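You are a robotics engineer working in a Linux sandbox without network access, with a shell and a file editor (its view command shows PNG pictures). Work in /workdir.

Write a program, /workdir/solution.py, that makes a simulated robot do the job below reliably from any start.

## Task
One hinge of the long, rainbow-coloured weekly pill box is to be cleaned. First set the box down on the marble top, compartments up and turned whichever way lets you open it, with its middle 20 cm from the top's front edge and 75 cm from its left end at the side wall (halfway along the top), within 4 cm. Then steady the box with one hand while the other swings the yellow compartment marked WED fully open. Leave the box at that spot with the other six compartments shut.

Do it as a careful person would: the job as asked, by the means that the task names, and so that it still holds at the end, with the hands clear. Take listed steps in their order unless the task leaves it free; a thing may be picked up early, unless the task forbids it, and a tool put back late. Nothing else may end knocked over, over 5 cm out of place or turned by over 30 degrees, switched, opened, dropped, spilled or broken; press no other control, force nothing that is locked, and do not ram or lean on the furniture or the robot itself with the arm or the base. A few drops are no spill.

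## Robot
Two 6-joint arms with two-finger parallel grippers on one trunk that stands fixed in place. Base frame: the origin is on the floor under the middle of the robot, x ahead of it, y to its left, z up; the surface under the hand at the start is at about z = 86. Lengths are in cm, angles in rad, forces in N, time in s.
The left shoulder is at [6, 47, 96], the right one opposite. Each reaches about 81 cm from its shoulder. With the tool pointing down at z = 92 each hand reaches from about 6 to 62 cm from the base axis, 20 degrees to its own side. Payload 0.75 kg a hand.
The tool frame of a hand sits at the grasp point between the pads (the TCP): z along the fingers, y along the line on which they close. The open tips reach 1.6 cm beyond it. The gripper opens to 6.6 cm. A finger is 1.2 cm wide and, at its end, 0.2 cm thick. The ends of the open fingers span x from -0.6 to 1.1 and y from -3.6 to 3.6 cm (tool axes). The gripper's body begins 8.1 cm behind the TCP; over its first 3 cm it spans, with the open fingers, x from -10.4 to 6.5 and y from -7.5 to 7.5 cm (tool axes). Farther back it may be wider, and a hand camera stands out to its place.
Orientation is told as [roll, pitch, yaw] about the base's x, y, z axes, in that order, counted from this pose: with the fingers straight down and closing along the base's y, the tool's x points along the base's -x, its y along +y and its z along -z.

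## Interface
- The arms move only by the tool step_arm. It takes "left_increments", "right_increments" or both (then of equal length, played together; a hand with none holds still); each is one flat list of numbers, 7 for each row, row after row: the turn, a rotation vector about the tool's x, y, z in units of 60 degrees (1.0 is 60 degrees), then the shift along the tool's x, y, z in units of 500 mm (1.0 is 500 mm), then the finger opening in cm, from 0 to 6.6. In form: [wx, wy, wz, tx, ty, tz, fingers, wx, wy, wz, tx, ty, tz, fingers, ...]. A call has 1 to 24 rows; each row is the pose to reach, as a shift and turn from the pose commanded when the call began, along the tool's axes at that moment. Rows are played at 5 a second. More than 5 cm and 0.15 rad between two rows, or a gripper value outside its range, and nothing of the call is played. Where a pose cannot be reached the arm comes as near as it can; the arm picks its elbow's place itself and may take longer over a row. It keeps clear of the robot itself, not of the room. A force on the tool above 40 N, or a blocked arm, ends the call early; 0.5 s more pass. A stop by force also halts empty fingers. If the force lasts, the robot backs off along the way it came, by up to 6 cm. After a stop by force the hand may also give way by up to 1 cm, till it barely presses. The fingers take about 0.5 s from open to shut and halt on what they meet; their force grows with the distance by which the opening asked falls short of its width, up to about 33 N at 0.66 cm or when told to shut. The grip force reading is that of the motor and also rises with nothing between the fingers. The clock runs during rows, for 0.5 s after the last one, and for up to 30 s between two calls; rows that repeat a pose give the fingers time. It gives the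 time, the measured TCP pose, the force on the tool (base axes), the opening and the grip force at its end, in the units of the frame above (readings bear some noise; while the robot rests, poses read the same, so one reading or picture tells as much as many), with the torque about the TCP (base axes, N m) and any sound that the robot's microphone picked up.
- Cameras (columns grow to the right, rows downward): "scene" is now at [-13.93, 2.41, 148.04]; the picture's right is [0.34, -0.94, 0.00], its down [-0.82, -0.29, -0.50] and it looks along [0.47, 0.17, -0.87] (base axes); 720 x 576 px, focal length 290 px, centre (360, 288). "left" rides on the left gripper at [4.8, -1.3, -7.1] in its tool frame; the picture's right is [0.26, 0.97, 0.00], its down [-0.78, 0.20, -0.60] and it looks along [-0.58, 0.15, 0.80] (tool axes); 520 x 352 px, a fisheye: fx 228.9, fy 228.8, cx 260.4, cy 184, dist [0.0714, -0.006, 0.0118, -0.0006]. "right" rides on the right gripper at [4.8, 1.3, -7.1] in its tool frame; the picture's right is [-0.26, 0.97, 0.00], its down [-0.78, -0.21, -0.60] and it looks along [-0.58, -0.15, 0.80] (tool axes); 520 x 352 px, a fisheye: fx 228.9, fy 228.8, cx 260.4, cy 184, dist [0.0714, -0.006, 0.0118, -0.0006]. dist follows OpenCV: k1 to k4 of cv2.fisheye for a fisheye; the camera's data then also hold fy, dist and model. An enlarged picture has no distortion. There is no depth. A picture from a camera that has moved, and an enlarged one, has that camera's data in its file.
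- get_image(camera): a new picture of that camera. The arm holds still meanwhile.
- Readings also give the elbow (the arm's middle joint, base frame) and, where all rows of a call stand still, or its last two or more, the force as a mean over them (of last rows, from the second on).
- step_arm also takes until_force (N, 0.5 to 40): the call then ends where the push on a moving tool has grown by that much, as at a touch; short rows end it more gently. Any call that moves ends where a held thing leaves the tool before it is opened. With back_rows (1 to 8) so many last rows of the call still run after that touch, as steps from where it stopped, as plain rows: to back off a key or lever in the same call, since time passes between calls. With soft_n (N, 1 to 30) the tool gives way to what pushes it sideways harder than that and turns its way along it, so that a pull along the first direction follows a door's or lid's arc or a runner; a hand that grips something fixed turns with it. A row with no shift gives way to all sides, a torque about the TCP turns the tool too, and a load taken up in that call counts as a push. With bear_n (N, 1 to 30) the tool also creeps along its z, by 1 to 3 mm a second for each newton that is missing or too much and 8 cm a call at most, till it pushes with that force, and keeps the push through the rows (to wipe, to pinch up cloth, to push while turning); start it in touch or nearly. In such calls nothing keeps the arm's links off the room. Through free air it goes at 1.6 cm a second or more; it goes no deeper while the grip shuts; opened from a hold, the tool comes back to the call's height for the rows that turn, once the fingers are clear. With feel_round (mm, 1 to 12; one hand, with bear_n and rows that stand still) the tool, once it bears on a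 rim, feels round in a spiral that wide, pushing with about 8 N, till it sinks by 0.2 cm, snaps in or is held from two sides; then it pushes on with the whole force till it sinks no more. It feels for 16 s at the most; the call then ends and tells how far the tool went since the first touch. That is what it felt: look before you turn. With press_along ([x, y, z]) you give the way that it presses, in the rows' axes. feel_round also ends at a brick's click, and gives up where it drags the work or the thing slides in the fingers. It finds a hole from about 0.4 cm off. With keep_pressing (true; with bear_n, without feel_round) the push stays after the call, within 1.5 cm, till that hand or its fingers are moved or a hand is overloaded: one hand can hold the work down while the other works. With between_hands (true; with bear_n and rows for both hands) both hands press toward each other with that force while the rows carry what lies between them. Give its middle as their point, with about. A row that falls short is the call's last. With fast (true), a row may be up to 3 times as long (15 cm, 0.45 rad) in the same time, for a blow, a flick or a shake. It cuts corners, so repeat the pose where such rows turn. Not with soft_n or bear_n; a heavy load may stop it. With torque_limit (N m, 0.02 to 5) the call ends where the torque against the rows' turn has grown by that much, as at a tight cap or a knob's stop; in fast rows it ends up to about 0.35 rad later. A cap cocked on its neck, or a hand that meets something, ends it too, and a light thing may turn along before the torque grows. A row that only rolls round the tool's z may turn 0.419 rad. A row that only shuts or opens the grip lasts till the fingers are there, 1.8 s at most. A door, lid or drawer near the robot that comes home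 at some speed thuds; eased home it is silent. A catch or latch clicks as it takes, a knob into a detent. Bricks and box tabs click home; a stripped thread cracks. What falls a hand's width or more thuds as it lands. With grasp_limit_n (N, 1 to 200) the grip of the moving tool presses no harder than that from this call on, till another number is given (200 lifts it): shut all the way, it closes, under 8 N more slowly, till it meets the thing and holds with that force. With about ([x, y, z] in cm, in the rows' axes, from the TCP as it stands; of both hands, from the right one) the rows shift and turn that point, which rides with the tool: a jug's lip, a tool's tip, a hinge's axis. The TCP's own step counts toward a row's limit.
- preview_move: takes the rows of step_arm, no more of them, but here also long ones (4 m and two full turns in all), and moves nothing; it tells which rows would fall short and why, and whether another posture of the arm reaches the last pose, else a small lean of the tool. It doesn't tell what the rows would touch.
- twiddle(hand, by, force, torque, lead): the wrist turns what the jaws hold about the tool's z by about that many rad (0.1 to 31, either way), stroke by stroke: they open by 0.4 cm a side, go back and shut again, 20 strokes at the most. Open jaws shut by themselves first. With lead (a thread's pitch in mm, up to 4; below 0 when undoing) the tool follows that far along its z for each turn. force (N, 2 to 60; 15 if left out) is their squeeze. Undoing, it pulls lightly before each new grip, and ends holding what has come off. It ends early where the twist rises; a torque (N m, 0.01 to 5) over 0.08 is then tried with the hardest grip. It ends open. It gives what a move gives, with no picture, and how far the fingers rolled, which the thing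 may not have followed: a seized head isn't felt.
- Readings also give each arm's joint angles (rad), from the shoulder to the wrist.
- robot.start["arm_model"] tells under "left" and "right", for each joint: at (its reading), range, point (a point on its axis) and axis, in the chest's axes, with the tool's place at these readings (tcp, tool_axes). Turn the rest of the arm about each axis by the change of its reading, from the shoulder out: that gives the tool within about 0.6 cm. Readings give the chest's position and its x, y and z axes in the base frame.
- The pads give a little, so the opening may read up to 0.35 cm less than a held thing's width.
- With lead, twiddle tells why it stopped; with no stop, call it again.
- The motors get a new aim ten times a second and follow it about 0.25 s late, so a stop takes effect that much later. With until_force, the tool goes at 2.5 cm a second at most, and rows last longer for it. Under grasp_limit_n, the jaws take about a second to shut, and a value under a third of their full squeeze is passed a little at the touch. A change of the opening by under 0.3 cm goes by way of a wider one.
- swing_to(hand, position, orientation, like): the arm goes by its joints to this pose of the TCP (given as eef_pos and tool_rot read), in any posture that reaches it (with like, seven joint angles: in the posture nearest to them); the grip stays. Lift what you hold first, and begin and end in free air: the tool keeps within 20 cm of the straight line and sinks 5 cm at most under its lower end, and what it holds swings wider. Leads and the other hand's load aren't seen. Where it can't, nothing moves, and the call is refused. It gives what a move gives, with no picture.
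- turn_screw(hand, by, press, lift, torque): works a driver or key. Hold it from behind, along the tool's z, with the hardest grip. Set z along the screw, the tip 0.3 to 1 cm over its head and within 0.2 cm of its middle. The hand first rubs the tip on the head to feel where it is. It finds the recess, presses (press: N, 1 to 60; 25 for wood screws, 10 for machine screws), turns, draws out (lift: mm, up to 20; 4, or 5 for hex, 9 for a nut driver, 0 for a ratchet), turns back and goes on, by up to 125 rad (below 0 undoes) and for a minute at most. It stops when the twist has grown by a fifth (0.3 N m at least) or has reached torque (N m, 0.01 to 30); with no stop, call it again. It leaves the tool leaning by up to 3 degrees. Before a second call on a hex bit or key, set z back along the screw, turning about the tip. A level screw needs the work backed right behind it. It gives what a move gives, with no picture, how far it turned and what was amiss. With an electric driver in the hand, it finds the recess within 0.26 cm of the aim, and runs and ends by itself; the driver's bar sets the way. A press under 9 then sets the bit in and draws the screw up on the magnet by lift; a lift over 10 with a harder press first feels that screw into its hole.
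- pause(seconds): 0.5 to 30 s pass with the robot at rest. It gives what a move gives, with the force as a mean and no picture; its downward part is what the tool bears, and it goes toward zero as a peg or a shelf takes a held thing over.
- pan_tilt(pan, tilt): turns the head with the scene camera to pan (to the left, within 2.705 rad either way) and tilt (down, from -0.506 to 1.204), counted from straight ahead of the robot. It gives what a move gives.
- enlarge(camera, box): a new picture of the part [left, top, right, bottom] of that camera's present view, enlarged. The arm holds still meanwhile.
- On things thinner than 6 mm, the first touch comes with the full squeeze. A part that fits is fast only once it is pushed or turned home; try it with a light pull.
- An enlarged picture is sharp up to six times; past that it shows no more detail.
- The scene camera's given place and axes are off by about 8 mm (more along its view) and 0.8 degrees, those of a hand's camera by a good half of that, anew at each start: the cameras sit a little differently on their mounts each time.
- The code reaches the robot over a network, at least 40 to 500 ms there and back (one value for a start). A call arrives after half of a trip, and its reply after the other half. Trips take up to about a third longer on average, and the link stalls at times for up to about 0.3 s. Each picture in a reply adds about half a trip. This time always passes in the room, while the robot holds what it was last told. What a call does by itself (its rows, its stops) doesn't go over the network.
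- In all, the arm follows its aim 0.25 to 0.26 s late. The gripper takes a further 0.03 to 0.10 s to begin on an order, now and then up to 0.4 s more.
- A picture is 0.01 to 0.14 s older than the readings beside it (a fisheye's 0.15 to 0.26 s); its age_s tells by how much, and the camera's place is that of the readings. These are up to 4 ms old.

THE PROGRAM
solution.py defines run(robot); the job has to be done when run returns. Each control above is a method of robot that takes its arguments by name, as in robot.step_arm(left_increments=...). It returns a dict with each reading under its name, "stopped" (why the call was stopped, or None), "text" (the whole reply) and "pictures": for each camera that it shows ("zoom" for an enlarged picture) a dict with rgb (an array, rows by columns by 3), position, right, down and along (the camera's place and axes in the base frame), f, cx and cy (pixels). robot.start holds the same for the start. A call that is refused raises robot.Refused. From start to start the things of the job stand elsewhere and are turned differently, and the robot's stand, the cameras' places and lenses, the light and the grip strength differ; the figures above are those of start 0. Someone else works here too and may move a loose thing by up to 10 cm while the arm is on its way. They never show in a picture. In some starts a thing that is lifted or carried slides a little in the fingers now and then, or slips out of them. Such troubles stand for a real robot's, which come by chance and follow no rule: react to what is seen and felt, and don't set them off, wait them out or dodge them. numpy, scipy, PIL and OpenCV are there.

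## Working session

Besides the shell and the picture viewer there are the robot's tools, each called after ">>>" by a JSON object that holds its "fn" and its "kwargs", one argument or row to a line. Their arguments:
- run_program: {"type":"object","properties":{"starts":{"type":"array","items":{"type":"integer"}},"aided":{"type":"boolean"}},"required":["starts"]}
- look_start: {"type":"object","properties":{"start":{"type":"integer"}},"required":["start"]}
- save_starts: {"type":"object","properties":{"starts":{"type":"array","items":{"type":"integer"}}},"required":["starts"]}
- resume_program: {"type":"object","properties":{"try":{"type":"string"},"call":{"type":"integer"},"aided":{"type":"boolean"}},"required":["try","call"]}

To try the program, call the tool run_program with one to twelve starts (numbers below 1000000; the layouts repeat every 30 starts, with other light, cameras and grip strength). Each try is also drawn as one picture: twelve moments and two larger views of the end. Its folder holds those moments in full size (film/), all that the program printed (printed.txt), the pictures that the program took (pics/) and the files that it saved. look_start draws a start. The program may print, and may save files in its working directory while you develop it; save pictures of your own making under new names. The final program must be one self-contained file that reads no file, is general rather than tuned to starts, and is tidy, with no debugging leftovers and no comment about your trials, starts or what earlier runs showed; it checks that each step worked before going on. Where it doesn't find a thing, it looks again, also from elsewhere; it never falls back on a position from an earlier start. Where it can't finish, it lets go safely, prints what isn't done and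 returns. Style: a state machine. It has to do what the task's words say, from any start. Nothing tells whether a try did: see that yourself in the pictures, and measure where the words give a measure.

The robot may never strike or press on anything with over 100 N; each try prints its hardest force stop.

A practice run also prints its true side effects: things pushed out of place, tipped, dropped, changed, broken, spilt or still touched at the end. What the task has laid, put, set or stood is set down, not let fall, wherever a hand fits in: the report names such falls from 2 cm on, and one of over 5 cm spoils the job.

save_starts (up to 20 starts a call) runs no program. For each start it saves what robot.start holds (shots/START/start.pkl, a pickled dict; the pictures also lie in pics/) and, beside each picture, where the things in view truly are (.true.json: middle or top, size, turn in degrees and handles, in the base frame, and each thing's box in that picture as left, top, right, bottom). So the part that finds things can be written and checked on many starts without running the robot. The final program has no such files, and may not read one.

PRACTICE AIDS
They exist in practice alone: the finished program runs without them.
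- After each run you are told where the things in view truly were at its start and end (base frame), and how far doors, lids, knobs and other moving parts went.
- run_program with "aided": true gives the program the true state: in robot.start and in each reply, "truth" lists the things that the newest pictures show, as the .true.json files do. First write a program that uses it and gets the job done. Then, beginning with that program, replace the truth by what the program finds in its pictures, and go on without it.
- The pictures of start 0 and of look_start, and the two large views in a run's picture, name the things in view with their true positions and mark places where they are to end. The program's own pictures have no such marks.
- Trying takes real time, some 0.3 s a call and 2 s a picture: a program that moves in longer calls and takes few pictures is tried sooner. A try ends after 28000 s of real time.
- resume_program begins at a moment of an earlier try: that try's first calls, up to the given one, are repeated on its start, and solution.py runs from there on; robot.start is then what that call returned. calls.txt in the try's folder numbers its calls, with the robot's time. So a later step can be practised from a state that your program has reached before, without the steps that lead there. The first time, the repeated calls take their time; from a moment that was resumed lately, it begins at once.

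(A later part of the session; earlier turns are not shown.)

>>> {"fn": "run_program", "kwargs": {
  "starts": [1,2,3,4,5,6,7,8,9],
  "aided": true
}}

```text
start 1: the program ran to its end; ended at 201 s after 96 calls; force stops 0; side effects: none; picture: runs/013_start1/film.png
truly, at the start (base frame, cm): pill box middle [45.8, 7.3, 87.1], turned 110.0 degrees; marble top top [63.5, -5.0, 86.0], turned -90.0 degrees; flip middle [46.8, 4.9, 88.4], turned to -0.0 degrees (shut 0.0, open 125.0); flip middle [43.2, 14.7, 88.4], turned to -0.0 degrees (shut 0.0, open 125.0); flip middle [44.1, 12.2, 88.4], turned to -0.0 degrees (shut 0.0, open 125.0); flip middle [45.0, 9.8, 88.4], turned to -0.0 degrees (shut 0.0, open 125.0); flip middle [45.9, 7.3, 88.4], turned to -0.0 degrees (shut 0.0, open 125.0); flip middle [47.7, 2.4, 88.4], turned to -0.0 degrees (shut 0.0, open 125.0); flip middle [48.5, 0.0, 88.4], turned to -0.0 degrees (shut 0.0, open 125.0); squeegee middle [67.0, 15.0, 87.2], turned -90.0 degrees; sponge middle [62.0, -27.0, 87.6]
truly, at the end (base frame, cm): pill box middle [47.5, -4.7, 87.1], turned -165.0 degrees; marble top top [63.5, -5.0, 86.0], turned -90.0 degrees; flip middle [50.9, -7.3, 90.1], turned to 125.0 degrees (shut 0.0, open 125.0); flip middle [40.0, -6.6, 88.4], turned to -0.0 degrees (shut 0.0, open 125.0); flip middle [42.5, -5.9, 88.4], turned to -0.0 degrees (shut 0.0, open 125.0); flip middle [45.0, -5.2, 88.4], turned to -0.0 degrees (shut 0.0, open 125.0); flip middle [47.5, -4.6, 88.4], turned to -0.0 degrees (shut 0.0, open 125.0); flip middle [52.5, -3.2, 88.4], turned to -0.0 degrees (shut 0.0, open 125.0); sponge middle [62.0, -27.0, 87.6]; flip middle [55.1, -2.6, 88.4], turned to -0.0 degrees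 (shut 0.0, open 125.0); plastic cup middle [64.0, -40.0, 91.0], turned -90.0 degrees
truly, parts that move: flip turns from 0 (shut) to 125 (open) degrees: -0 at the start, -0 to -0 on the way, -0 at the end; flip turns from 0 (shut) to 125 (open) degrees: -0 at the start, -0 to -0 on the way, -0 at the end; flip turns from 0 (shut) to 125 (open) degrees: -0 at the start, -0 to -0 on the way, -0 at the end; flip turns from 0 (shut) to 125 (open) degrees: -0 at the start, -0 to -0 on the way, -0 at the end; flip turns from 0 (shut) to 125 (open) degrees: -0 at the start, -0 to -0 on the way, -0 at the end; flip turns from 0 (shut) to 125 (open) degrees: -0 at the start, -0 to -0 on the way, -0 at the end; flip turns from 0 (shut) to 125 (open) degrees: -0 at the start, -0 to -0 on the way, -0 at the end; left cupboard door turns from 0 (shut) to 105 (open) degrees: 0 at the start, 0 to 0 on the way, 0 at the end
The box lies on its spot with WED fully open and the other lids shut.

start 2: the program ran to its end; ended at 127 s after 72 calls; force stops 0; side effects: none; picture: runs/013_start2/film.png
truly, at the start (base frame, cm): pill box middle [43.7, 5.4, 87.1], turned -94.0 degrees; marble top top [63.5, -10.0, 86.0], turned -90.0 degrees; flip middle [43.8, 8.0, 88.4], turned to -0.0 degrees (shut 0.0, open 125.0); flip middle [44.2, 13.2, 88.4], turned to -0.0 degrees (shut 0.0, open 125.0); flip middle [44.0, 10.6, 88.4], turned to -0.0 degrees (shut 0.0, open 125.0); flip middle [43.6, 5.4, 88.4], turned to -0.0 degrees (shut 0.0, open 125.0); flip middle [43.4, 2.8, 88.4], turned to -0.0 degrees (shut 0.0, open 125.0); flip middle [43.1, -2.4, 88.4], turned to -0.0 degrees (shut 0.0, open 125.0); flip middle [43.2, 0.2, 88.4], turned to -0.0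 degrees (shut 0.0, open 125.0); squeegee middle [67.0, 10.0, 87.2], turned -90.0 degrees; top left drawer middle [52.6, 42.5, 69.3], slid to -0.0 (shut 0.0, open 42.0)
truly, at the end (base frame, cm): pill box middle [47.6, -9.1, 87.1], turned -121.0 degrees; marble top top [63.5, -10.0, 86.0], turned -90.0 degrees; flip middle [51.9, -8.6, 90.1], turned to 125.0 degrees (shut 0.0, open 125.0); flip middle [43.5, -15.7, 88.4], turned to -0.0 degrees (shut 0.0, open 125.0); flip middle [44.8, -13.5, 88.4], turned to -0.0 degrees (shut 0.0, open 125.0); flip middle [46.2, -11.2, 88.4], turned to -0.0 degrees (shut 0.0, open 125.0); flip middle [47.5, -9.0, 88.4], turned to -0.0 degrees (shut 0.0, open 125.0); flip middle [50.2, -4.6, 88.4], turned to -0.0 degrees (shut 0.0, open 125.0); flip middle [51.5, -2.3, 88.4], turned to -0.0 degrees (shut 0.0, open 125.0); sponge middle [62.0, -32.0, 87.6]; plastic cup middle [64.0, -45.0, 91.0], turned -90.0 degrees
truly, parts that move: flip turns from 0 (shut) to 125 (open) degrees: -0 at the start, -0 to -0 on the way, -0 at the end; flip turns from 0 (shut) to 125 (open) degrees: -0 at the start, -0 to -0 on the way, -0 at the end; flip turns from 0 (shut) to 125 (open) degrees: -0 at the start, -0 to -0 on the way, -0 at the end; flip turns from 0 (shut) to 125 (open) degrees: -0 at the start, -0 to -0 on the way, -0 at the end; flip turns from 0 (shut) to 125 (open) degrees: -0 at the start, -0 to -0 on the way, -0 at the end; flip turns from 0 (shut) to 125 (open) degrees: -0 at the start, -0 to -0 on the way, -0 at the end; flip turns from 0 (shut) to 125 (open) degrees: -0 at the start, -0 to -0 on the way, -0 at the end; top left drawer slides from 0 (shut) to 420 (open) mm: -0 at the start, -0 to -0 on the way, -0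 at the end
The box lies on its spot with WED fully open and the other lids shut.

start 3: the program ran to its end; ended at 136 s after 76 calls; force stops 0; side effects: none; picture: runs/013_start3/film.png
truly, at the start (base frame, cm): pill box middle [38.5, 7.8, 87.1], turned -171.0 degrees; marble top top [58.5, -5.0, 86.0], turned -90.0 degrees; flip middle [41.1, 8.3, 88.4], turned to -0.0 degrees (shut 0.0, open 125.0); flip middle [38.5, 7.9, 88.4], turned to -0.0 degrees (shut 0.0, open 125.0); flip middle [35.9, 7.5, 88.4], turned to -0.0 degrees (shut 0.0, open 125.0); flip middle [43.6, 8.7, 88.4], turned to -0.0 degrees (shut 0.0, open 125.0); flip middle [33.4, 7.0, 88.4], turned to -0.0 degrees (shut 0.0, open 125.0); flip middle [46.2, 9.2, 88.4], turned to -0.0 degrees (shut 0.0, open 125.0); flip middle [30.8, 6.6, 88.4], turned to -0.0 degrees (shut 0.0, open 125.0); squeegee middle [62.0, 15.0, 87.2], turned -90.0 degrees; sponge middle [57.0, -27.0, 87.6]; top left drawer middle [47.6, 47.5, 69.3], slid to -0.0 (shut 0.0, open 42.0)
truly, at the end (base frame, cm): pill box middle [42.3, -4.9, 87.1], turned -165.0 degrees; marble top top [58.5, -5.0, 86.0], turned -90.0 degrees; flip middle [45.7, -7.6, 90.1], turned to 125.0 degrees (shut 0.0, open 125.0); flip middle [34.7, -6.8, 88.4], turned to -0.0 degrees (shut 0.0, open 125.0); flip middle [37.2, -6.1, 88.4], turned to -0.0 degrees (shut 0.0, open 125.0); flip middle [39.7, -5.5, 88.4], turned to -0.0 degrees (shut 0.0, open 125.0); flip middle [42.3, -4.8, 88.4], turned to -0.0 degrees (shut 0.0, open 125.0); sponge middle [57.0, -27.0, 87.6]; flip middle [47.3, -3.5, 88.4], turned to -0.0 degrees (shut 0.0, open 125.0); flip middle [49.8, -2.8, 88.4], turned to -0.0 degrees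 (shut 0.0, open 125.0); plastic cup middle [59.0, -40.0, 91.0], turned -90.0 degrees; squeegee middle [62.0, 15.0, 87.2], turned -90.0 degrees
truly, parts that move: flip turns from 0 (shut) to 125 (open) degrees: -0 at the start, -0 to -0 on the way, -0 at the end; flip turns from 0 (shut) to 125 (open) degrees: -0 at the start, -0 to -0 on the way, -0 at the end; flip turns from 0 (shut) to 125 (open) degrees: -0 at the start, -0 to -0 on the way, -0 at the end; flip turns from 0 (shut) to 125 (open) degrees: -0 at the start, -0 to -0 on the way, -0 at the end; flip turns from 0 (shut) to 125 (open) degrees: -0 at the start, -0 to -0 on the way, -0 at the end; flip turns from 0 (shut) to 125 (open) degrees: -0 at the start, -0 to -0 on the way, -0 at the end; flip turns from 0 (shut) to 125 (open) degrees: -0 at the start, -0 to -0 on the way, -0 at the end; top left drawer slides from 0 (shut) to 420 (open) mm: -0 at the start, -0 to -0 on the way, -0 at the end
The box lies on its spot with WED fully open and the other lids shut.

start 4: the program ran to its end; ended at 177 s after 94 calls; force stops 0; side effects: none; picture: runs/013_start4/film.png
truly, at the start (base frame, cm): pill box middle [40.4, 6.5, 87.1], turned 142.0 degrees; marble top top [58.5, -10.0, 86.0], turned -90.0 degrees; flip middle [42.5, 5.0, 88.4], turned to -0.0 degrees (shut 0.0, open 125.0); flip middle [34.3, 11.4, 88.4], turned to -0.0 degrees (shut 0.0, open 125.0); flip middle [44.6, 3.4, 88.4], turned to -0.0 degrees (shut 0.0, open 125.0); flip middle [46.6, 1.8, 88.4], turned to -0.0 degrees (shut 0.0, open 125.0); flip middle [40.5, 6.6, 88.4], turned to -0.0 degrees (shut 0.0, open 125.0); flip middle [36.4, 9.8, 88.4], turned to -0.0 degrees (shut 0.0, open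 125.0); flip middle [38.4, 8.2, 88.4], turned to -0.0 degrees (shut 0.0, open 125.0); sponge middle [57.0, -32.0, 87.6]; squeegee middle [62.0, 10.0, 87.2], turned -90.0 degrees; toothbrush middle [74.5, -11.0, 86.8], turned -87.0 degrees
truly, at the end (base frame, cm): pill box middle [43.9, -10.3, 87.1], turned -162.0 degrees; marble top top [58.5, -10.0, 86.0], turned -90.0 degrees; flip middle [47.4, -12.7, 90.1], turned to 125.0 degrees (shut 0.0, open 125.0); flip middle [36.5, -12.7, 88.4], turned to -0.0 degrees (shut 0.0, open 125.0); flip middle [38.9, -11.8, 88.4], turned to -0.0 degrees (shut 0.0, open 125.0); flip middle [41.4, -11.0, 88.4], turned to -0.0 degrees (shut 0.0, open 125.0); flip middle [43.9, -10.2, 88.4], turned to -0.0 degrees (shut 0.0, open 125.0); flip middle [48.8, -8.5, 88.4], turned to -0.0 degrees (shut 0.0, open 125.0); flip middle [51.3, -7.7, 88.4], turned to -0.0 degrees (shut 0.0, open 125.0); sponge middle [57.0, -32.0, 87.6]; plastic cup middle [59.0, -45.0, 91.0], turned -90.0 degrees
truly, parts that move: flip turns from 0 (shut) to 125 (open) degrees: -0 at the start, -0 to -0 on the way, -0 at the end; flip turns from 0 (shut) to 125 (open) degrees: -0 at the start, -0 to -0 on the way, -0 at the end; flip turns from 0 (shut) to 125 (open) degrees: -0 at the start, -0 to -0 on the way, -0 at the end; flip turns from 0 (shut) to 125 (open) degrees: -0 at the start, -0 to -0 on the way, -0 at the end; flip turns from 0 (shut) to 125 (open) degrees: -0 at the start, -0 to -0 on the way, -0 at the end; flip turns from 0 (shut) to 125 (open) degrees: -0 at the start, -0 to -0 on the way, -0 at the end; flip turns from 0 (shut) to 125 (open) degrees: -0 at the start, -0 to -0 on the way, -0 at the end; top left drawer slides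 from 0 (shut) to 420 (open) mm: -0 at the start, -0 to -0 on the way, -0 at the end
The box lies on its spot with WED fully open and the other lids shut.

start 5: the program ran to its end; ended at 169 s after 95 calls; force stops 0; side effects: none; picture: runs/013_start5/film.png
truly, at the start (base frame, cm): pill box middle [38.7, 7.7, 87.1], turned 104.0 degrees; marble top top [58.5, -5.0, 86.0], turned -90.0 degrees; flip middle [39.4, 5.2, 88.4], turned to -0.0 degrees (shut 0.0, open 125.0); flip middle [40.7, 0.2, 88.4], turned to -0.0 degrees (shut 0.0, open 125.0); flip middle [40.0, 2.7, 88.4], turned to -0.0 degrees (shut 0.0, open 125.0); flip middle [36.9, 15.3, 88.4], turned to -0.0 degrees (shut 0.0, open 125.0); flip middle [37.5, 12.8, 88.4], turned to -0.0 degrees (shut 0.0, open 125.0); flip middle [38.2, 10.2, 88.4], turned to -0.0 degrees (shut 0.0, open 125.0); flip middle [38.8, 7.7, 88.4], turned to -0.0 degrees (shut 0.0, open 125.0); sponge middle [57.0, -27.0, 87.6]; plastic cup middle [59.0, -40.0, 91.0], turned -90.0 degrees; bud vase middle [73.0, -25.0, 93.5], turned -90.0 degrees; squeegee middle [62.0, 15.0, 87.2], turned -90.0 degrees
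truly, at the end (base frame, cm): pill box middle [43.0, -4.5, 87.1], turned -163.0 degrees; marble top top [58.5, -5.0, 86.0], turned -90.0 degrees; flip middle [46.5, -7.1, 90.1], turned to 125.0 degrees (shut 0.0, open 125.0); flip middle [35.5, -6.7, 88.4], turned to -0.0 degrees (shut 0.0, open 125.0); flip middle [38.0, -5.9, 88.4], turned to -0.0 degrees (shut 0.0, open 125.0); flip middle [40.5, -5.2, 88.4], turned to -0.0 degrees (shut 0.0, open 125.0); flip middle [43.0, -4.4, 88.4], turned to -0.0 degrees (shut 0.0, open 125.0); sponge middle [57.0, -27.0, 87.6]; flip middle [48.0, -3.0, 88.4], turned to -0.0 degrees (shut 0.0, open 125.0); plastic cup middle [59.0, -40.0, 91.0], turned -90.0 degrees; flip middle [50.5, -2.2, 88.4], turned to -0.0 degrees (shut 0.0, open 125.0); squeegee middle [62.0, 15.0, 87.2], turned -90.0 degrees
truly, parts that move: flip turns from 0 (shut) to 125 (open) degrees: -0 at the start, -0 to -0 on the way, -0 at the end; flip turns from 0 (shut) to 125 (open) degrees: -0 at the start, -0 to -0 on the way, -0 at the end; flip turns from 0 (shut) to 125 (open) degrees: -0 at the start, -0 to -0 on the way, -0 at the end; flip turns from 0 (shut) to 125 (open) degrees: -0 at the start, -0 to -0 on the way, -0 at the end; flip turns from 0 (shut) to 125 (open) degrees: -0 at the start, -0 to -0 on the way, -0 at the end; flip turns from 0 (shut) to 125 (open) degrees: -0 at the start, -0 to -0 on the way, -0 at the end; flip turns from 0 (shut) to 125 (open) degrees: -0 at the start, -0 to -0 on the way, -0 at the end; left cupboard door turns from 0 (shut) to 105 (open) degrees: 0 at the start, 0 to 0 on the way, 0 at the end
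The box lies on its spot with WED fully open and the other lids shut.

start 6: the program ran to its end; ended at 208 s after 102 calls; force stops 0; side effects: none; picture: runs/013_start6/film.png
truly, at the start (base frame, cm): pill box middle [43.2, 8.4, 87.1], turned 121.0 degrees; marble top top [63.5, -10.0, 86.0], turned -90.0 degrees; flip middle [44.6, 6.2, 88.4], turned to -0.0 degrees (shut 0.0, open 125.0); flip middle [39.3, 15.1, 88.4], turned to -0.0 degrees (shut 0.0, open 125.0); flip middle [40.6, 12.9, 88.4], turned to -0.0 degrees (shut 0.0, open 125.0); flip middle [41.9, 10.7, 88.4], turned to -0.0 degrees (shut 0.0, open 125.0); flip middle [43.3, 8.4, 88.4], turned to -0.0 degrees (shut 0.0, open 125.0); flip middle [47.3, 1.8, 88.4], turned to -0.0 degrees (shut 0.0, open 125.0); flip middle [46.0, 4.0, 88.4], turned to -0.0 degrees (shut 0.0, open 125.0)
truly, at the end (base frame, cm): pill box middle [46.6, -8.0, 87.1], turned -130.0 degrees; marble top top [63.5, -10.0, 86.0], turned -90.0 degrees; flip middle [50.9, -8.2, 90.1], turned to 125.0 degrees (shut 0.0, open 125.0); flip middle [41.5, -13.9, 88.4], turned to -0.0 degrees (shut 0.0, open 125.0); flip middle [43.2, -11.9, 88.4], turned to -0.0 degrees (shut 0.0, open 125.0); flip middle [44.9, -9.9, 88.4], turned to -0.0 degrees (shut 0.0, open 125.0); flip middle [46.6, -7.9, 88.4], turned to -0.0 degrees (shut 0.0, open 125.0); flip middle [49.9, -3.9, 88.4], turned to -0.0 degrees (shut 0.0, open 125.0); flip middle [51.6, -2.0, 88.4], turned to -0.0 degrees (shut 0.0, open 125.0); sponge middle [62.0, -32.0, 87.6]; plastic cup middle [64.0, -45.0, 91.0], turned -90.0 degrees
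truly, parts that move: flip turns from 0 (shut) to 125 (open) degrees: -0 at the start, -0 to -0 on the way, -0 at the end; flip turns from 0 (shut) to 125 (open) degrees: -0 at the start, -0 to -0 on the way, -0 at the end; flip turns from 0 (shut) to 125 (open) degrees: -0 at the start, -0 to -0 on the way, -0 at the end; flip turns from 0 (shut) to 125 (open) degrees: -0 at the start, -0 to -0 on the way, -0 at the end; flip turns from 0 (shut) to 125 (open) degrees: -0 at the start, -0 to -0 on the way, -0 at the end; flip turns from 0 (shut) to 125 (open) degrees: -0 at the start, -0 to -0 on the way, -0 at the end; flip turns from 0 (shut) to 125 (open) degrees: -0 at the start, -0 to -0 on the way, -0 at the end; top left drawer slides from 0 (shut) to 420 (open) mm: -0 at the start, -0 to -0 on the way, -0 at the end
Could not pick the box up: the left arm was stopped: stopped in row 6 (left hand): the held thing left the tool; the commanded pose is now the measured one
Could not carry the box: the right arm was stopped: stopped in row 16 (right hand): the held thing left the tool; the commanded pose is now the measured one
The box lies on its spot with WED fully open and the other lids shut.

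start 7: the program ran to its end; ended at 188 s after 96 calls; force stops 0; side effects: none; picture: runs/013_start7/film.png
truly, at the start (base frame, cm): pill box middle [37.5, 8.6, 87.1], turned -50.0 degrees; marble top top [58.5, -10.0, 86.0], turned -90.0 degrees; flip middle [35.8, 10.5, 88.4], turned to -0.0 degrees (shut 0.0, open 125.0); flip middle [32.4, 14.5, 88.4], turned to -0.0 degrees (shut 0.0, open 125.0); flip middle [34.1, 12.5, 88.4], turned to -0.0 degrees (shut 0.0, open 125.0); flip middle [37.4, 8.5, 88.4], turned to -0.0 degrees (shut 0.0, open 125.0); flip middle [39.1, 6.5, 88.4], turned to -0.0 degrees (shut 0.0, open 125.0); flip middle [42.4, 2.5, 88.4], turned to -0.0 degrees (shut 0.0, open 125.0); flip middle [40.7, 4.5, 88.4], turned to -0.0 degrees (shut 0.0, open 125.0); squeegee middle [62.0, 10.0, 87.2], turned -90.0 degrees; sponge middle [57.0, -32.0, 87.6]; top left drawer middle [47.6, 42.5, 69.3], slid to -0.0 (shut 0.0, open 42.0); microfibre cloth middle [66.1, 45.9, 86.3]; toothbrush middle [74.5, -11.0, 86.8], turned -87.0 degrees; plastic cup middle [59.0, -45.0, 91.0], turned -90.0 degrees
truly, at the end (base frame, cm): pill box middle [43.0, -9.4, 87.1], turned -162.0 degrees; marble top top [58.5, -10.0, 86.0], turned -90.0 degrees; flip middle [46.5, -11.9, 90.1], turned to 125.0 degrees (shut 0.0, open 125.0); flip middle [35.6, -11.8, 88.4], turned to -0.0 degrees (shut 0.0, open 125.0); flip middle [38.0, -11.0, 88.4], turned to -0.0 degrees (shut 0.0, open 125.0); flip middle [40.5, -10.2, 88.4], turned to -0.0 degrees (shut 0.0, open 125.0); flip middle [43.0, -9.3, 88.4], turned to -0.0 degrees (shut 0.0, open 125.0); flip middle [47.9, -7.7, 88.4], turned to -0.0 degrees (shut 0.0, open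 125.0); flip middle [50.4, -6.9, 88.4], turned to -0.0 degrees (shut 0.0, open 125.0); sponge middle [57.0, -32.0, 87.6]; plastic cup middle [59.0, -45.0, 91.0], turned -90.0 degrees; top left drawer middle [47.6, 42.5, 69.3], slid to -0.0 (shut 0.0, open 42.0)
truly, parts that move: flip turns from 0 (shut) to 125 (open) degrees: -0 at the start, -0 to -0 on the way, -0 at the end; flip turns from 0 (shut) to 125 (open) degrees: -0 at the start, -0 to -0 on the way, -0 at the end; flip turns from 0 (shut) to 125 (open) degrees: -0 at the start, -0 to -0 on the way, -0 at the end; flip turns from 0 (shut) to 125 (open) degrees: -0 at the start, -0 to -0 on the way, -0 at the end; flip turns from 0 (shut) to 125 (open) degrees: -0 at the start, -0 to -0 on the way, -0 at the end; flip turns from 0 (shut) to 125 (open) degrees: -0 at the start, -0 to -0 on the way, -0 at the end; flip turns from 0 (shut) to 125 (open) degrees: -0 at the start, -0 to -0 on the way, -0 at the end; top left drawer slides from 0 (shut) to 420 (open) mm: -0 at the start, -0 to -0 on the way, -0 at the end
The box lies on its spot with WED fully open and the other lids shut.

start 8: the program ran to its end; ended at 196 s after 93 calls; force stops 0; side effects: none; picture: runs/013_start8/film.png
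truly, at the start (base frame, cm): pill box middle [44.5, 7.8, 87.1], turned 56.0 degrees; marble top top [63.5, -10.0, 86.0], turned -90.0 degrees; flip middle [43.1, 5.6, 88.4], turned to -0.0 degrees (shut 0.0, open 125.0); flip middle [40.3, 1.2, 88.4], turned to -0.0 degrees (shut 0.0, open 125.0); flip middle [41.7, 3.4, 88.4], turned to -0.0 degrees (shut 0.0, open 125.0); flip middle [44.6, 7.7, 88.4], turned to -0.0 degrees (shut 0.0, open 125.0); flip middle [46.0, 9.9, 88.4], turned to -0.0 degrees (shut 0.0, open 125.0); flip middle [47.5, 12.1, 88.4], turned to -0.0 degrees (shut 0.0, open 125.0); flip middle [48.9, 14.2, 88.4], turned to -0.0 degrees (shut 0.0, open 125.0); sponge middle [62.0, -32.0, 87.6]; squeegee middle [67.0, 10.0, 87.2], turned -90.0 degrees
truly, at the end (base frame, cm): pill box middle [49.4, -9.8, 87.1], turned -120.0 degrees; marble top top [63.5, -10.0, 86.0], turned -90.0 degrees; flip middle [53.6, -9.3, 90.1], turned to 125.0 degrees (shut 0.0, open 125.0); flip middle [45.3, -16.5, 88.4], turned to -0.0 degrees (shut 0.0, open 125.0); flip middle [46.6, -14.2, 88.4], turned to -0.0 degrees (shut 0.0, open 125.0); flip middle [48.0, -12.0, 88.4], turned to -0.0 degrees (shut 0.0, open 125.0); flip middle [49.3, -9.7, 88.4], turned to -0.0 degrees (shut 0.0, open 125.0); flip middle [51.9, -5.3, 88.4], turned to -0.0 degrees (shut 0.0, open 125.0); flip middle [53.2, -3.0, 88.4], turned to -0.0 degrees (shut 0.0, open 125.0); sponge middle [62.0, -32.0, 87.6]; plastic cup middle [64.0, -45.0, 91.0], turned -90.0 degrees
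truly, parts that move: flip turns from 0 (shut) to 125 (open) degrees: -0 at the start, -0 to -0 on the way, -0 at the end; flip turns from 0 (shut) to 125 (open) degrees: -0 at the start, -0 to -0 on the way, -0 at the end; flip turns from 0 (shut) to 125 (open) degrees: -0 at the start, -0 to -0 on the way, -0 at the end; flip turns from 0 (shut) to 125 (open) degrees: -0 at the start, -0 to -0 on the way, -0 at the end; flip turns from 0 (shut) to 125 (open) degrees: -0 at the start, -0 to -0 on the way, -0 at the end; flip turns from 0 (shut) to 125 (open) degrees: -0 at the start, -0 to -0 on the way, -0 at the end; flip turns from 0 (shut) to 125 (open) degrees: -0 at the start, -0 to -0 on the way, -0 at the end; top left drawer slides from 0 (shut) to 420 (open) mm: -0 at the start, -0 to -0 on the way, -0 at the end
Could not carry the box: the right arm was stopped: stopped in row 16 (right hand): the held thing left the tool; the commanded pose is now the measured one
The box lies on its spot with WED fully open and the other lids shut.

start 9: the program ran to its end; ended at 202 s after 90 calls; force stops 0; side effects: none; picture: runs/013_start9/film.png
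truly, at the start (base frame, cm): pill box middle [38.8, 6.0, 87.1], turned 79.0 degrees; marble top top [58.5, -10.0, 86.0], turned -90.0 degrees; flip middle [38.4, 3.4, 88.4], turned to -0.0 degrees (shut 0.0, open 125.0); flip middle [39.9, 11.1, 88.4], turned to -0.0 degrees (shut 0.0, open 125.0); flip middle [40.4, 13.6, 88.4], turned to -0.0 degrees (shut 0.0, open 125.0); flip middle [39.4, 8.5, 88.4], turned to -0.0 degrees (shut 0.0, open 125.0); flip middle [38.9, 6.0, 88.4], turned to -0.0 degrees (shut 0.0, open 125.0); flip middle [37.4, -1.7, 88.4], turned to -0.0 degrees (shut 0.0, open 125.0); flip middle [37.9, 0.9, 88.4], turned to -0.0 degrees (shut 0.0, open 125.0); sponge middle [57.0, -32.0, 87.6]; squeegee middle [62.0, 10.0, 87.2], turned -90.0 degrees; toothbrush middle [74.5, -11.0, 86.8], turned -87.0 degrees; plastic cup middle [59.0, -45.0, 91.0], turned -90.0 degrees
truly, at the end (base frame, cm): pill box middle [42.9, -9.5, 87.1], turned -159.0 degrees; marble top top [58.5, -10.0, 86.0], turned -90.0 degrees; flip middle [46.6, -11.8, 90.1], turned to 125.0 degrees (shut 0.0, open 125.0); flip middle [35.6, -12.2, 88.4], turned to -0.0 degrees (shut 0.0, open 125.0); flip middle [38.0, -11.3, 88.4], turned to -0.0 degrees (shut 0.0, open 125.0); flip middle [40.5, -10.4, 88.4], turned to -0.0 degrees (shut 0.0, open 125.0); flip middle [42.9, -9.4, 88.4], turned to -0.0 degrees (shut 0.0, open 125.0); flip middle [47.8, -7.6, 88.4], turned to -0.0 degrees (shut 0.0, open 125.0); flip middle [50.2, -6.7, 88.4], turned to -0.0 degrees (shut 0.0, open 125.0); sponge middle [57.0, -32.0, 87.6]; plastic cup middle [59.0, -45.0, 91.0], turned -90.0 degrees; top left drawer middle [47.6, 42.5, 69.3], slid to -0.0 (shut 0.0, open 42.0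)
truly, parts that move: flip turns from 0 (shut) to 125 (open) degrees: -0 at the start, -0 to -0 on the way, -0 at the end; flip turns from 0 (shut) to 125 (open) degrees: -0 at the start, -0 to -0 on the way, -0 at the end; flip turns from 0 (shut) to 125 (open) degrees: -0 at the start, -0 to -0 on the way, -0 at the end; flip turns from 0 (shut) to 125 (open) degrees: -0 at the start, -0 to -0 on the way, -0 at the end; flip turns from 0 (shut) to 125 (open) degrees: -0 at the start, -0 to -0 on the way, -0 at the end; flip turns from 0 (shut) to 125 (open) degrees: -0 at the start, -0 to -0 on the way, -0 at the end; flip turns from 0 (shut) to 125 (open) degrees: -0 at the start, -0 to -0 on the way, -0 at the end; top left drawer slides from 0 (shut) to 420 (open) mm: -0 at the start, -0 to -0 on the way, -0 at the end
Could not carry the box: the right arm was stopped: stopped in row 12 (right hand): the held thing left the tool; the commanded pose is now the measured one
The box lies on its spot with WED fully open and the other lids shut.
```

```bash
cd /workdir; python3 dev/summ.py 013 | cut -c1-330; for i in 6 8 9; do echo == $i; grep -v -E "edge|angle lid" runs/013_start$i/log.txt | sed -E 's/ leads=.*//; s/  +/ /g' | grep -B7 -A9 "^PRINT Could" | cut -c1-150 | grep -v follow; done
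```

```text
start1 PI CA SE PI CA SE ST HO SWI | minshare [0.86, 0.87] Fmax 28 minslack 4.4 fing ['0.9', '0.93'] spot ['47.02', '-5.15'] -160.0 last ('0.43', '128.') tipx 0.19 rise y [(-2.24), (-2.06)] clear 2.46 dj 0.0
start2 PI CA SE ST HO SWI | minshare [0.92, 0.93] Fmax 28 minslack 2.7 fing ['1.0', '1.0'] spot ['47.13', '-10.38'] -127.0 last ('0.97', '125.') tipx 0.47 rise y [(-2.09), (-1.6)] clear 2.49 dj 0.0
start3 PI CA SE ST HO SWI | minshare [0.84, 0.88] Fmax 24 minslack 4.5 fing ['1.0', '0.98'] spot ['42.49', '-5.52'] -169.0 last ('0.42', '126.5') tipx 0.14 rise y [(-2.14), (-1.85)] clear 2.23 dj 0.0
start4 PI CA SE PI CA SE ST HO SWI | minshare [0.8, 0.82] Fmax 29 minslack 3.4 fing ['0.98', '0.62', '0.67'] spot ['42.38', '-10.55'] -163.0 last ('1.8', '128.') tipx 0.32 rise y [(-2.15), (-1.99)] clear 2.58 dj 0.0
start5 PI CA SE PI CA SE ST HO SWI | minshare [0.84, 0.84] Fmax 27 minslack 5.8 fing ['0.98', '0.86'] spot ['42.69', '-4.22'] -169.0 last ('0.62', '126.5') tipx 0.29 rise y [(-2.14), (-2.15), (-1.76)] clear 2.99 dj 0.0
start6 PI PI CA SE PI CA ST HO SWI | minshare [0.8, 0.84] Fmax 29 minslack 2.9 fing ['0.88', '0.86'] spot ['47.71', '-9.75'] -127.0 last ('2.01', '123.5') tipx 0.25 rise y [(-2.09), (-2.09), (-2.13)] clear 2.44 dj 0.0
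      PRINT Could not pick the box up: the left arm was stopped: stopped in row 6 (left hand): the held thing left the tool; the commanded pose is now the measured one
      PRINT Could not carry the box: the right arm was stopped: stopped in row 16 (right hand): the held thing left the tool; the commanded pose is now the measured one
start7 PI CA SE PI CA SE ST HO SWI | minshare [0.78, 0.8] Fmax 26 minslack 3.8 fing ['0.95', '1.0'] spot ['41.52', '-10.48'] -166.0 last ('0.76', '128.') tipx 0.22 rise y [(-2.17), (-1.86)] clear 2.38 dj 0.0
start8 PI CA SE PI CA ST HO SWI | minshare [0.8, 0.81] Fmax 33 minslack 2.0 fing ['0.98', '0.9'] spot ['46.87', '-9.38'] -124.0 last ('1.95', '122.') tipx 0.26 rise y [(-2.0), (-1.66)] clear 2.42 dj 0.0
      PRINT Could not carry the box: the right arm was stopped: stopped in row 16 (right hand): the held thing left the tool; the commanded pose is now the measured one
start9 PI CA PI CA SE ST HO SWI | minshare [0.81, 0.83] Fmax 29 minslack 3.1 fing ['1.0', '0.88'] spot ['42.88', '-9.97'] -163.0 last ('0.88', '126.5') tipx 0.34 rise y [(-2.12), (-2.12), (-1.92)] clear 2.44 dj 0.0
      PRINT Could not carry the box: the right arm was stopped: stopped in row 12 (right hand): the held thing left the tool; the commanded pose is now the measured one
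== 6
 [17] fit [43.48 8.56 85.82] [ -2.7 -0.9 118.5] share 0.97 012345 ([43.2, 8.4, 87.1], 121.0, 0) 
 [18] play left t=31.1 p [43.5 8.46 88.39] F 7 w 6.6 0.1 slack 10.4 b 0.95 dj 0.00 
 [19] play left t=33.7 p [43.41 8.42 88.21] F 6 w 4.35 12.6 slack 10.5 b 0.95 dj -0.00 
 [20] fit [43.43 8.43 85.85] [ -2.5 -1.1 118.3] share 0.90 012345 ([43.3, 8.4, 87.1], 121.0, 0) 
 [20] held p=[0. 0.05 0.01] turn=[ 0.17 0.47 -0.1 ] clear=0.03
 [21] play left t=37.7 p [43.37 8.54 90.6 ] F 1 w 2.8 0.0 slack 9.8 b 1.02 dj 0.00 stopped in row 6 (left hand): the held thing left the tool; the com
PRINT Could not pick the box up: the left arm was stopped: stopped in row 6 (left hand): the held thing left the tool; the commanded pose is now the m
STATE RETREAT
 [22] play left t=40.1 p [43.66 8.28 90.06] F 26 w 0.0 0.1 slack 10.3 b 0.96 dj 0.00 
 [23] play left t=41.9 p [44.65 8.73 90.19] F 23 w 6.45 0.0 slack 10.3 b 0.94 dj 0.00 
 [24] play left t=44.5 p [42.66 9.54 95.9 ] F 9 w 6.54 0.0 slack 10.4 b 1.05 dj -0.00 
 [25] play left t=48.5 p [ 26.7 27.28 105.79] F 12 w 6.54 0.0 slack 10.9 b 1.55 dj -0.00 
STATE INSPECT
--
 [53] held p=[0.12 0.04 0.13] turn=[ 0.22 0.44 -0.1 ] clear=-0.06
 [54] play right t=115.3 p [40.17 1.9 89.73] F 10 w 4.38 15.6 slack 5.1 b 1.14 dj -0.00 
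 [55] fit [40.07 1.89 87.19] [ -1.6 -0.5 179.4] share 0.86 012345 ([40.4, 1.1, 88.2], -179.0, 1) 
 [55] held p=[0.12 0.05 0.12] turn=[ 0.29 0.5 -0.03] clear=1.04
STATE CARRY
 [56] play right t=121.1 p [47.29 -8.78 91. ] F 2 w 1.99 0.0 slack 11.7 b 0.73 dj -0.00 stopped in row 16 (right hand): the held thing left the tool; 
PRINT Could not carry the box: the right arm was stopped: stopped in row 16 (right hand): the held thing left the tool; the commanded pose is now the 
STATE RETREAT
 [57] play right t=122.9 p [47.29 -8.78 91. ] F 1 w 6.58 0.0 slack 11.7 b 0.73 dj -0.00 
 [58] play right t=125.3 p [ 45.89 -11.45 96.45] F 19 w 6.58 0.2 slack 12.7 b 0.83 dj 0.00 
 [59] play right t=129.5 p [ 27.04 -27.21 106.2 ] F 15 w 6.58 0.1 slack 11.0 b 1.55 dj -0.00 
STATE INSPECT
 [62] fit [46.9 -8.07 85.95] [ -0.2 0.3 -130. ] share 0.95 013456 ([46.4, -8.2, 87.1], -130.0, 0) 
 [62] inspect miss=1.86 angles=[0.5 0.5 0.5 0.5 0.5 0.5 0.5] slack=3.87 tilt=58.0
== 8
 [40] held p=[ 0.12 0.05 -0.12] turn=[0. 0.34 0.07] clear=-0.05
 [41] play right t=91.9 p [38.16 1.09 89.89] F 8 w 4.33 13.0 slack 3.9 b 1.32 dj -0.00 
 [42] fit [40.63 1.08 87.62] [ 0.5 -0.3 -177.5] share 0.89 0123456 ([40.5, 1.0, 88.7], -177.0, 1) 
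 [42] held p=[ 0.12 0.05 -0.12] turn=[-0.04 0.31 0.04] clear=1.59
STATE CARRY
 [43] play right t=98.4 p [ 47.75 -11.68 90.69] F 3 w 1.96 0.0 slack 8.9 b 1.04 dj -0.00 stopped in row 16 (right hand): the held thing left the tool;
PRINT Could not carry the box: the right arm was stopped: stopped in row 16 (right hand): the held thing left the tool; the commanded pose is now the 
STATE RETREAT
 [44] play right t=100.2 p [ 47.76 -11.68 90.69] F 2 w 6.54 0.0 slack 8.9 b 1.04 dj -0.00 
 [45] play right t=102.6 p [ 46.86 -13.09 96.45] F 8 w 6.54 0.0 slack 8.5 b 1.17 dj -0.00 
 [46] play right t=106.7 p [ 27.04 -27.04 106.06] F 13 w 6.54 0.1 slack 11.2 b 1.54 dj -0.00 
STATE INSPECT
 [49] fit [48.49 -9.43 86.22] [ 0. 0.3 -119.8] share 0.97 013456 ([49.0, -9.9, 87.1], -120.0, 0) 
 [49] inspect miss=1.62 angles=[0.5 0.5 0.5 0.5 0.5 0.5 0.5] slack=3.49 tilt=64.0
== 9
 [21] held p=[-0.14 0.04 0.04] turn=[-0.14 -0.12 -0.19] clear=-0.01
 [22] play right t=44.8 p [38.94 6.13 90.58] F 10 w 4.35 13.0 slack 5.4 b 0.92 dj 0.00 
 [23] fit [38.85 6.14 88.45] [ 0.9 -0.3 75.9] share 0.96 0123456 ([38.9, 5.8, 89.2], 79.0, 1) 
 [23] held p=[-0.15 0.03 0.05] turn=[-0.2 0.26 -0.3 ] clear=2.13
STATE CARRY
 [24] play right t=49.8 p [40.26 -7.46 91.05] F 10 w 1.98 0.1 slack 12.9 b 0.91 dj -0.00 stopped in row 12 (right hand): the held thing left the tool;
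PRINT Could not carry the box: the right arm was stopped: stopped in row 12 (right hand): the held thing left the tool; the commanded pose is now the 
STATE RETREAT
 [25] play right t=51.7 p [40.29 -7.44 91.09] F 9 w 6.58 0.0 slack 12.8 b 0.91 dj -0.00 
 [26] play right t=54.5 p [ 40.54 -10.22 96.55] F 9 w 6.58 0.0 slack 12.5 b 1.05 dj 0.00 
 [27] play right t=60.2 p [ 27.2 -27.04 106.05] F 16 w 6.58 0.1 slack 11.1 b 1.54 dj -0.00 
STATE INSPECT
 [30] fit [39.93 -4.48 86.09] [ 1. -0.1 84.2] share 0.95 013456 ([39.5, -4.3, 87.1], 84.0, 0) 
 [30] inspect miss=6.24 angles=[-1. 0.5 0.5 0.5 -1. -1. -1. ] slack=-19.05 tilt=70.0
```

```bash
cd /workdir; f(){ grep -v -E "edge|angle lid|follow" runs/$1/log.txt | sed -E 's/ leads=.*//; s/  +/ /g; s/ dj .*//' | cut -c1-130; }; echo == 15; f 012_start15 | grep -E "STATE|fit|plan|spot|inspect" | head -34; echo == 6; f 013_start6 | sed -n '/STATE SWING/,$p' | grep -E "guide|play" | head -14;  echo == 2; f 013_start2 | sed -n '/STATE HOOK/,$p' | grep -E "guide"; for i in 1 2 3 4 5 6 7 8 9; do f 013_start$i | grep fit | head -3 | sed -E 's/.*share [0-9.]+ [0-9]+//' | tr '\n' ' '; echo; done; ls runs/013_start4/pics | head -20; grep fingers runs/013_start4/log.txt
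```

```text
== 15
STATE RETREAT
STATE SURVEY
 [10] spot p=[ 41.99 -10.66 86. ] yaw=-163.0 ease=[5.64 1.22]
STATE INSPECT
 [13] fit [37.16 0.03 86.65] [0.2 0.3 8.5] share 0.96 013456 ([37.9, 0.5, 87.1], 9.0, 0) 
 [13] inspect miss=11.73 angles=[-1. 0.5 0.5 0.5 0.5 -1. -1. ] slack=-15.56 tilt=70.0
STATE PICK
 [13] plan arm=right cost=1.66 grasp=[-2.6 -0.15 2.2 ] z=[ 0. 0. -1.] to=[ 41.99 -10.66 86. ] yaw=-163.0
 [15] fit [38.67 -0.11 85.85] [-3. -1.6 7.7] share 0.90 0123456 ([37.9, 0.5, 87.1], 9.0, 0) 
 [17] fit [38.57 0.1 85.83] [-2.7 -1.7 7.7] share 0.93 0123456 ([37.9, 0.5, 87.1], 9.0, 0) 
 [21] fit [38.53 -0.2 85.86] [-2.8 -1.5 9.3] share 0.89 0123456 ([38.0, 0.1, 87.1], 10.0, 0) 
 [23] fit [38.48 -0.41 87.59] [-3.5 -1.1 9.4] share 0.90 0123456 ([37.9, -0.1, 88.9], 10.0, 1) 
STATE CARRY
 [27] fit [ 43.52 -10.38 88.57] [ -2.3 -1.1 -162.8] share 0.80 0123456 ([43.2, -10.4, 89.9], -162.0, 8) 
STATE SET_DOWN
STATE RETREAT
STATE INSPECT
 [35] fit [ 43.45 -10.63 85.89] [ -0. 0.8 -162.8] share 0.98 013456 ([43.5, -10.1, 87.1], -163.0, 0) 
 [35] inspect miss=1.46 angles=[0.5 0.5 0.5 0.5 0.5 0.5 0.5] slack=5.01 tilt=70.0
STATE STEADY
 [37] fit [44.24 -9.94 86.2 ] [ 2. 1.3 -162.3] share 0.91 0123456 ([43.5, -10.1, 87.1], -163.0, 0) 
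 [39] fit [44.09 -9.78 86.26] [ 1.9 1.3 -162.2] share 0.87 0123456 ([43.5, -10.1, 87.1], -163.0, 0) 
STATE HOOK
 [43] fit [44.29 -9.91 85.35] [ -0.2 5.5 -164.6] share 0.95 012346 ([43.6, -10.0, 87.1], -162.0, 0) 
 [45] fit [44. -9.85 85.25] [ -0.8 5.5 -164.7] share 0.93 01345 ([43.7, -10.0, 87.1], -162.0, 0) 
 [47] fit [43.9 -9.87 85.26] [ -0.7 5.5 -164.7] share 0.96 0134 ([43.7, -10.0, 87.1], -162.0, 0) 
STATE SWING
 [49] fit [43.97 -9.89 85.29] [ -0.8 5.5 -164.8] share 0.92 01345 ([43.7, -10.0, 87.1], -163.0, 0) 
 [51] fit [44. -9.97 85.36] [ -0.8 5.5 -165. ] share 0.94 01345 ([43.7, -10.0, 87.1], -163.0, 0) 
 [53] fit [ 44.06 -10. 85.36] [ -0.9 5.6 -165.2] share 0.95 01345 ([43.8, -10.1, 87.1], -163.0, 0) [0.4]
 [55] fit [44.22 -9.95 85.37] [ -1.1 5.7 -165.2] share 0.95 0134 ([43.8, -10.1, 87.1], -163.0, 0) [16.6]
 [57] fit [44.25 -9.93 85.35] [ -1. 5.7 -164.9] share 0.97 0134 ([43.8, -10.1, 87.1], -163.0, 0) [19.7]
 [59] fit [44.37 -9.88 85.31] [ -0.8 5.5 -164.7] share 0.92 013456 ([43.8, -10.1, 87.1], -163.0, 0) [39.6]
 [61] fit [44.47 -9.79 85.25] [ -0.9 5.6 -164.4] share 0.95 013456 ([43.8, -10.0, 87.1], -163.0, 0) [64.0]
== 6
 [75] play left t=162.7 p [47.15 -5.31 90.8 ] F 20 w 6.61 0.0 slack 5.8 b 0.37
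 [76] guide want=[-1.9 1.4] tip=[-2.6 -2.11 1.24]
 [77] play left t=165.4 p [47.24 -5.32 91.15] F 12 w 6.61 0.0 slack 6.4 b 0.40
 [78] guide want=[-1.9 2.7] tip=[-2.63 -2.09 1.62]
 [79] play left t=168.2 p [47.36 -5.48 91.44] F 11 w 6.61 0.1 slack 6.3 b 0.39
 [80] guide want=[-1.9 2.7] tip=[-2.59 -2.09 1.88]
 [81] play left t=170.8 p [47.38 -5.41 91.57] F 9 w 6.61 0.0 slack 6.6 b 0.41
 [82] guide want=[-1.9 2.7] tip=[-2.63 -2.13 1.99]
 [83] play left t=173.8 p [47.65 -5.8 93.16] F 9 w 6.61 0.0 slack 7.1 b 0.44
 [84] guide want=[-1.6 3.5] tip=[-2.5 -1.7 3.59]
 [85] play left t=176.6 p [48.18 -6.44 93.73] F 23 w 6.61 0.1 slack 6.8 b 0.44
 [86] guide want=[-0.7 4.4] tip=[-2.35 -0.77 4.16]
 [87] play left t=179.7 p [49.23 -7.13 94.36] F 19 w 6.61 0.2 slack 5.9 b 0.45
 [88] guide want=[0.7 4.9] tip=[-2.46 0.57 4.8 ]
== 2
 [42] guide want=[-4.5 3. ] tip=[-3.01 -4.51 2.98]
 [44] guide want=[-3.3 1.4] tip=[-2.69 -3.22 1.42]
 [46] guide want=[-1.9 1.4] tip=[-2.86 -2.07 1.19]
 [48] guide want=[-1.9 2.7] tip=[-3.07 -2.09 1.94]
 [50] guide want=[-1.9 2.7] tip=[-2.57 -1.6 2.92]
 [52] guide want=[-1.6 3.5] tip=[-2.53 -1.56 3.5 ]
 [54] guide want=[-0.7 4.4] tip=[-2.24 -0.86 4.13]
 [56] guide want=[0.7 4.9] tip=[-2.46 0.84 4.99]
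 [58] guide want=[2.1 5. ] tip=[-2.55 2.15 4.87]
 [60] guide want=[3.1 4.9] tip=[-2.61 3.06 4.79]
 [62] guide want=[3.8 4.8] tip=[-2.54 3.77 5.05]
 [64] guide want=[4.05 4.68] tip=[-2.51 3.88 4.9 ]
 ([45.8, 7.3, 87.1], 110.0, 0)   ([45.8, 7.3, 87.1], 110.0, 0)   ([45.8, 7.3, 87.1], 110.0, 0)  
 ([43.7, 5.4, 87.1], -94.0, 0)   ([43.7, 5.4, 87.1], -94.0, 0)   ([43.7, 5.4, 87.1], -94.0, 0)  
 ([38.5, 7.8, 87.1], -171.0, 0)   ([38.5, 7.8, 87.1], -171.0, 0)   ([38.5, 7.8, 87.1], -171.0, 0)  
 ([40.4, 6.5, 87.1], 142.0, 0)   ([40.4, 6.5, 87.1], 142.0, 0)   ([40.4, 6.5, 87.1], 142.0, 0)  
 ([38.7, 7.7, 87.1], 104.0, 0)   ([38.7, 7.7, 87.1], 104.0, 0)   ([38.7, 7.7, 87.1], 104.0, 0)  
 ([43.2, 8.4, 87.1], 121.0, 0)   ([43.2, 8.4, 87.1], 121.0, 0)   ([43.2, 8.4, 87.1], 121.0, 0)  
 ([37.5, 8.6, 87.1], -50.0, 0)   ([37.5, 8.6, 87.1], -50.0, 0)   ([37.5, 8.6, 87.1], -50.0, 0)  
 ([44.5, 7.8, 87.1], 56.0, 0)   ([44.5, 7.8, 87.1], 56.0, 0)   ([44.5, 7.8, 87.1], 56.0, 0)  
 ([38.8, 6.0, 87.1], 79.0, 0)   ([38.8, 6.0, 87.1], 79.0, 0)   ([38.8, 6.0, 87.1], 79.0, 0)  
000_left.json
000_left.png
000_right.json
000_right.png
000_scene.json
000_scene.png
001_zoom.json
001_zoom.png
003_zoom.json
003_zoom.png
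007_scene.json
007_scene.png
009_scene.json
009_scene.png
011_scene.json
011_scene.png
013_scene.json
013_scene.png
014_zoom.json
014_zoom.png
  [1] fingers shift=[ 0.25  0.02 -0.39] share=0.98
  [3] fingers shift=[-0.52 -0.14  0.48] share=0.62
  [32] fingers shift=[-0.52 -0.14  0.51] share=0.67
```

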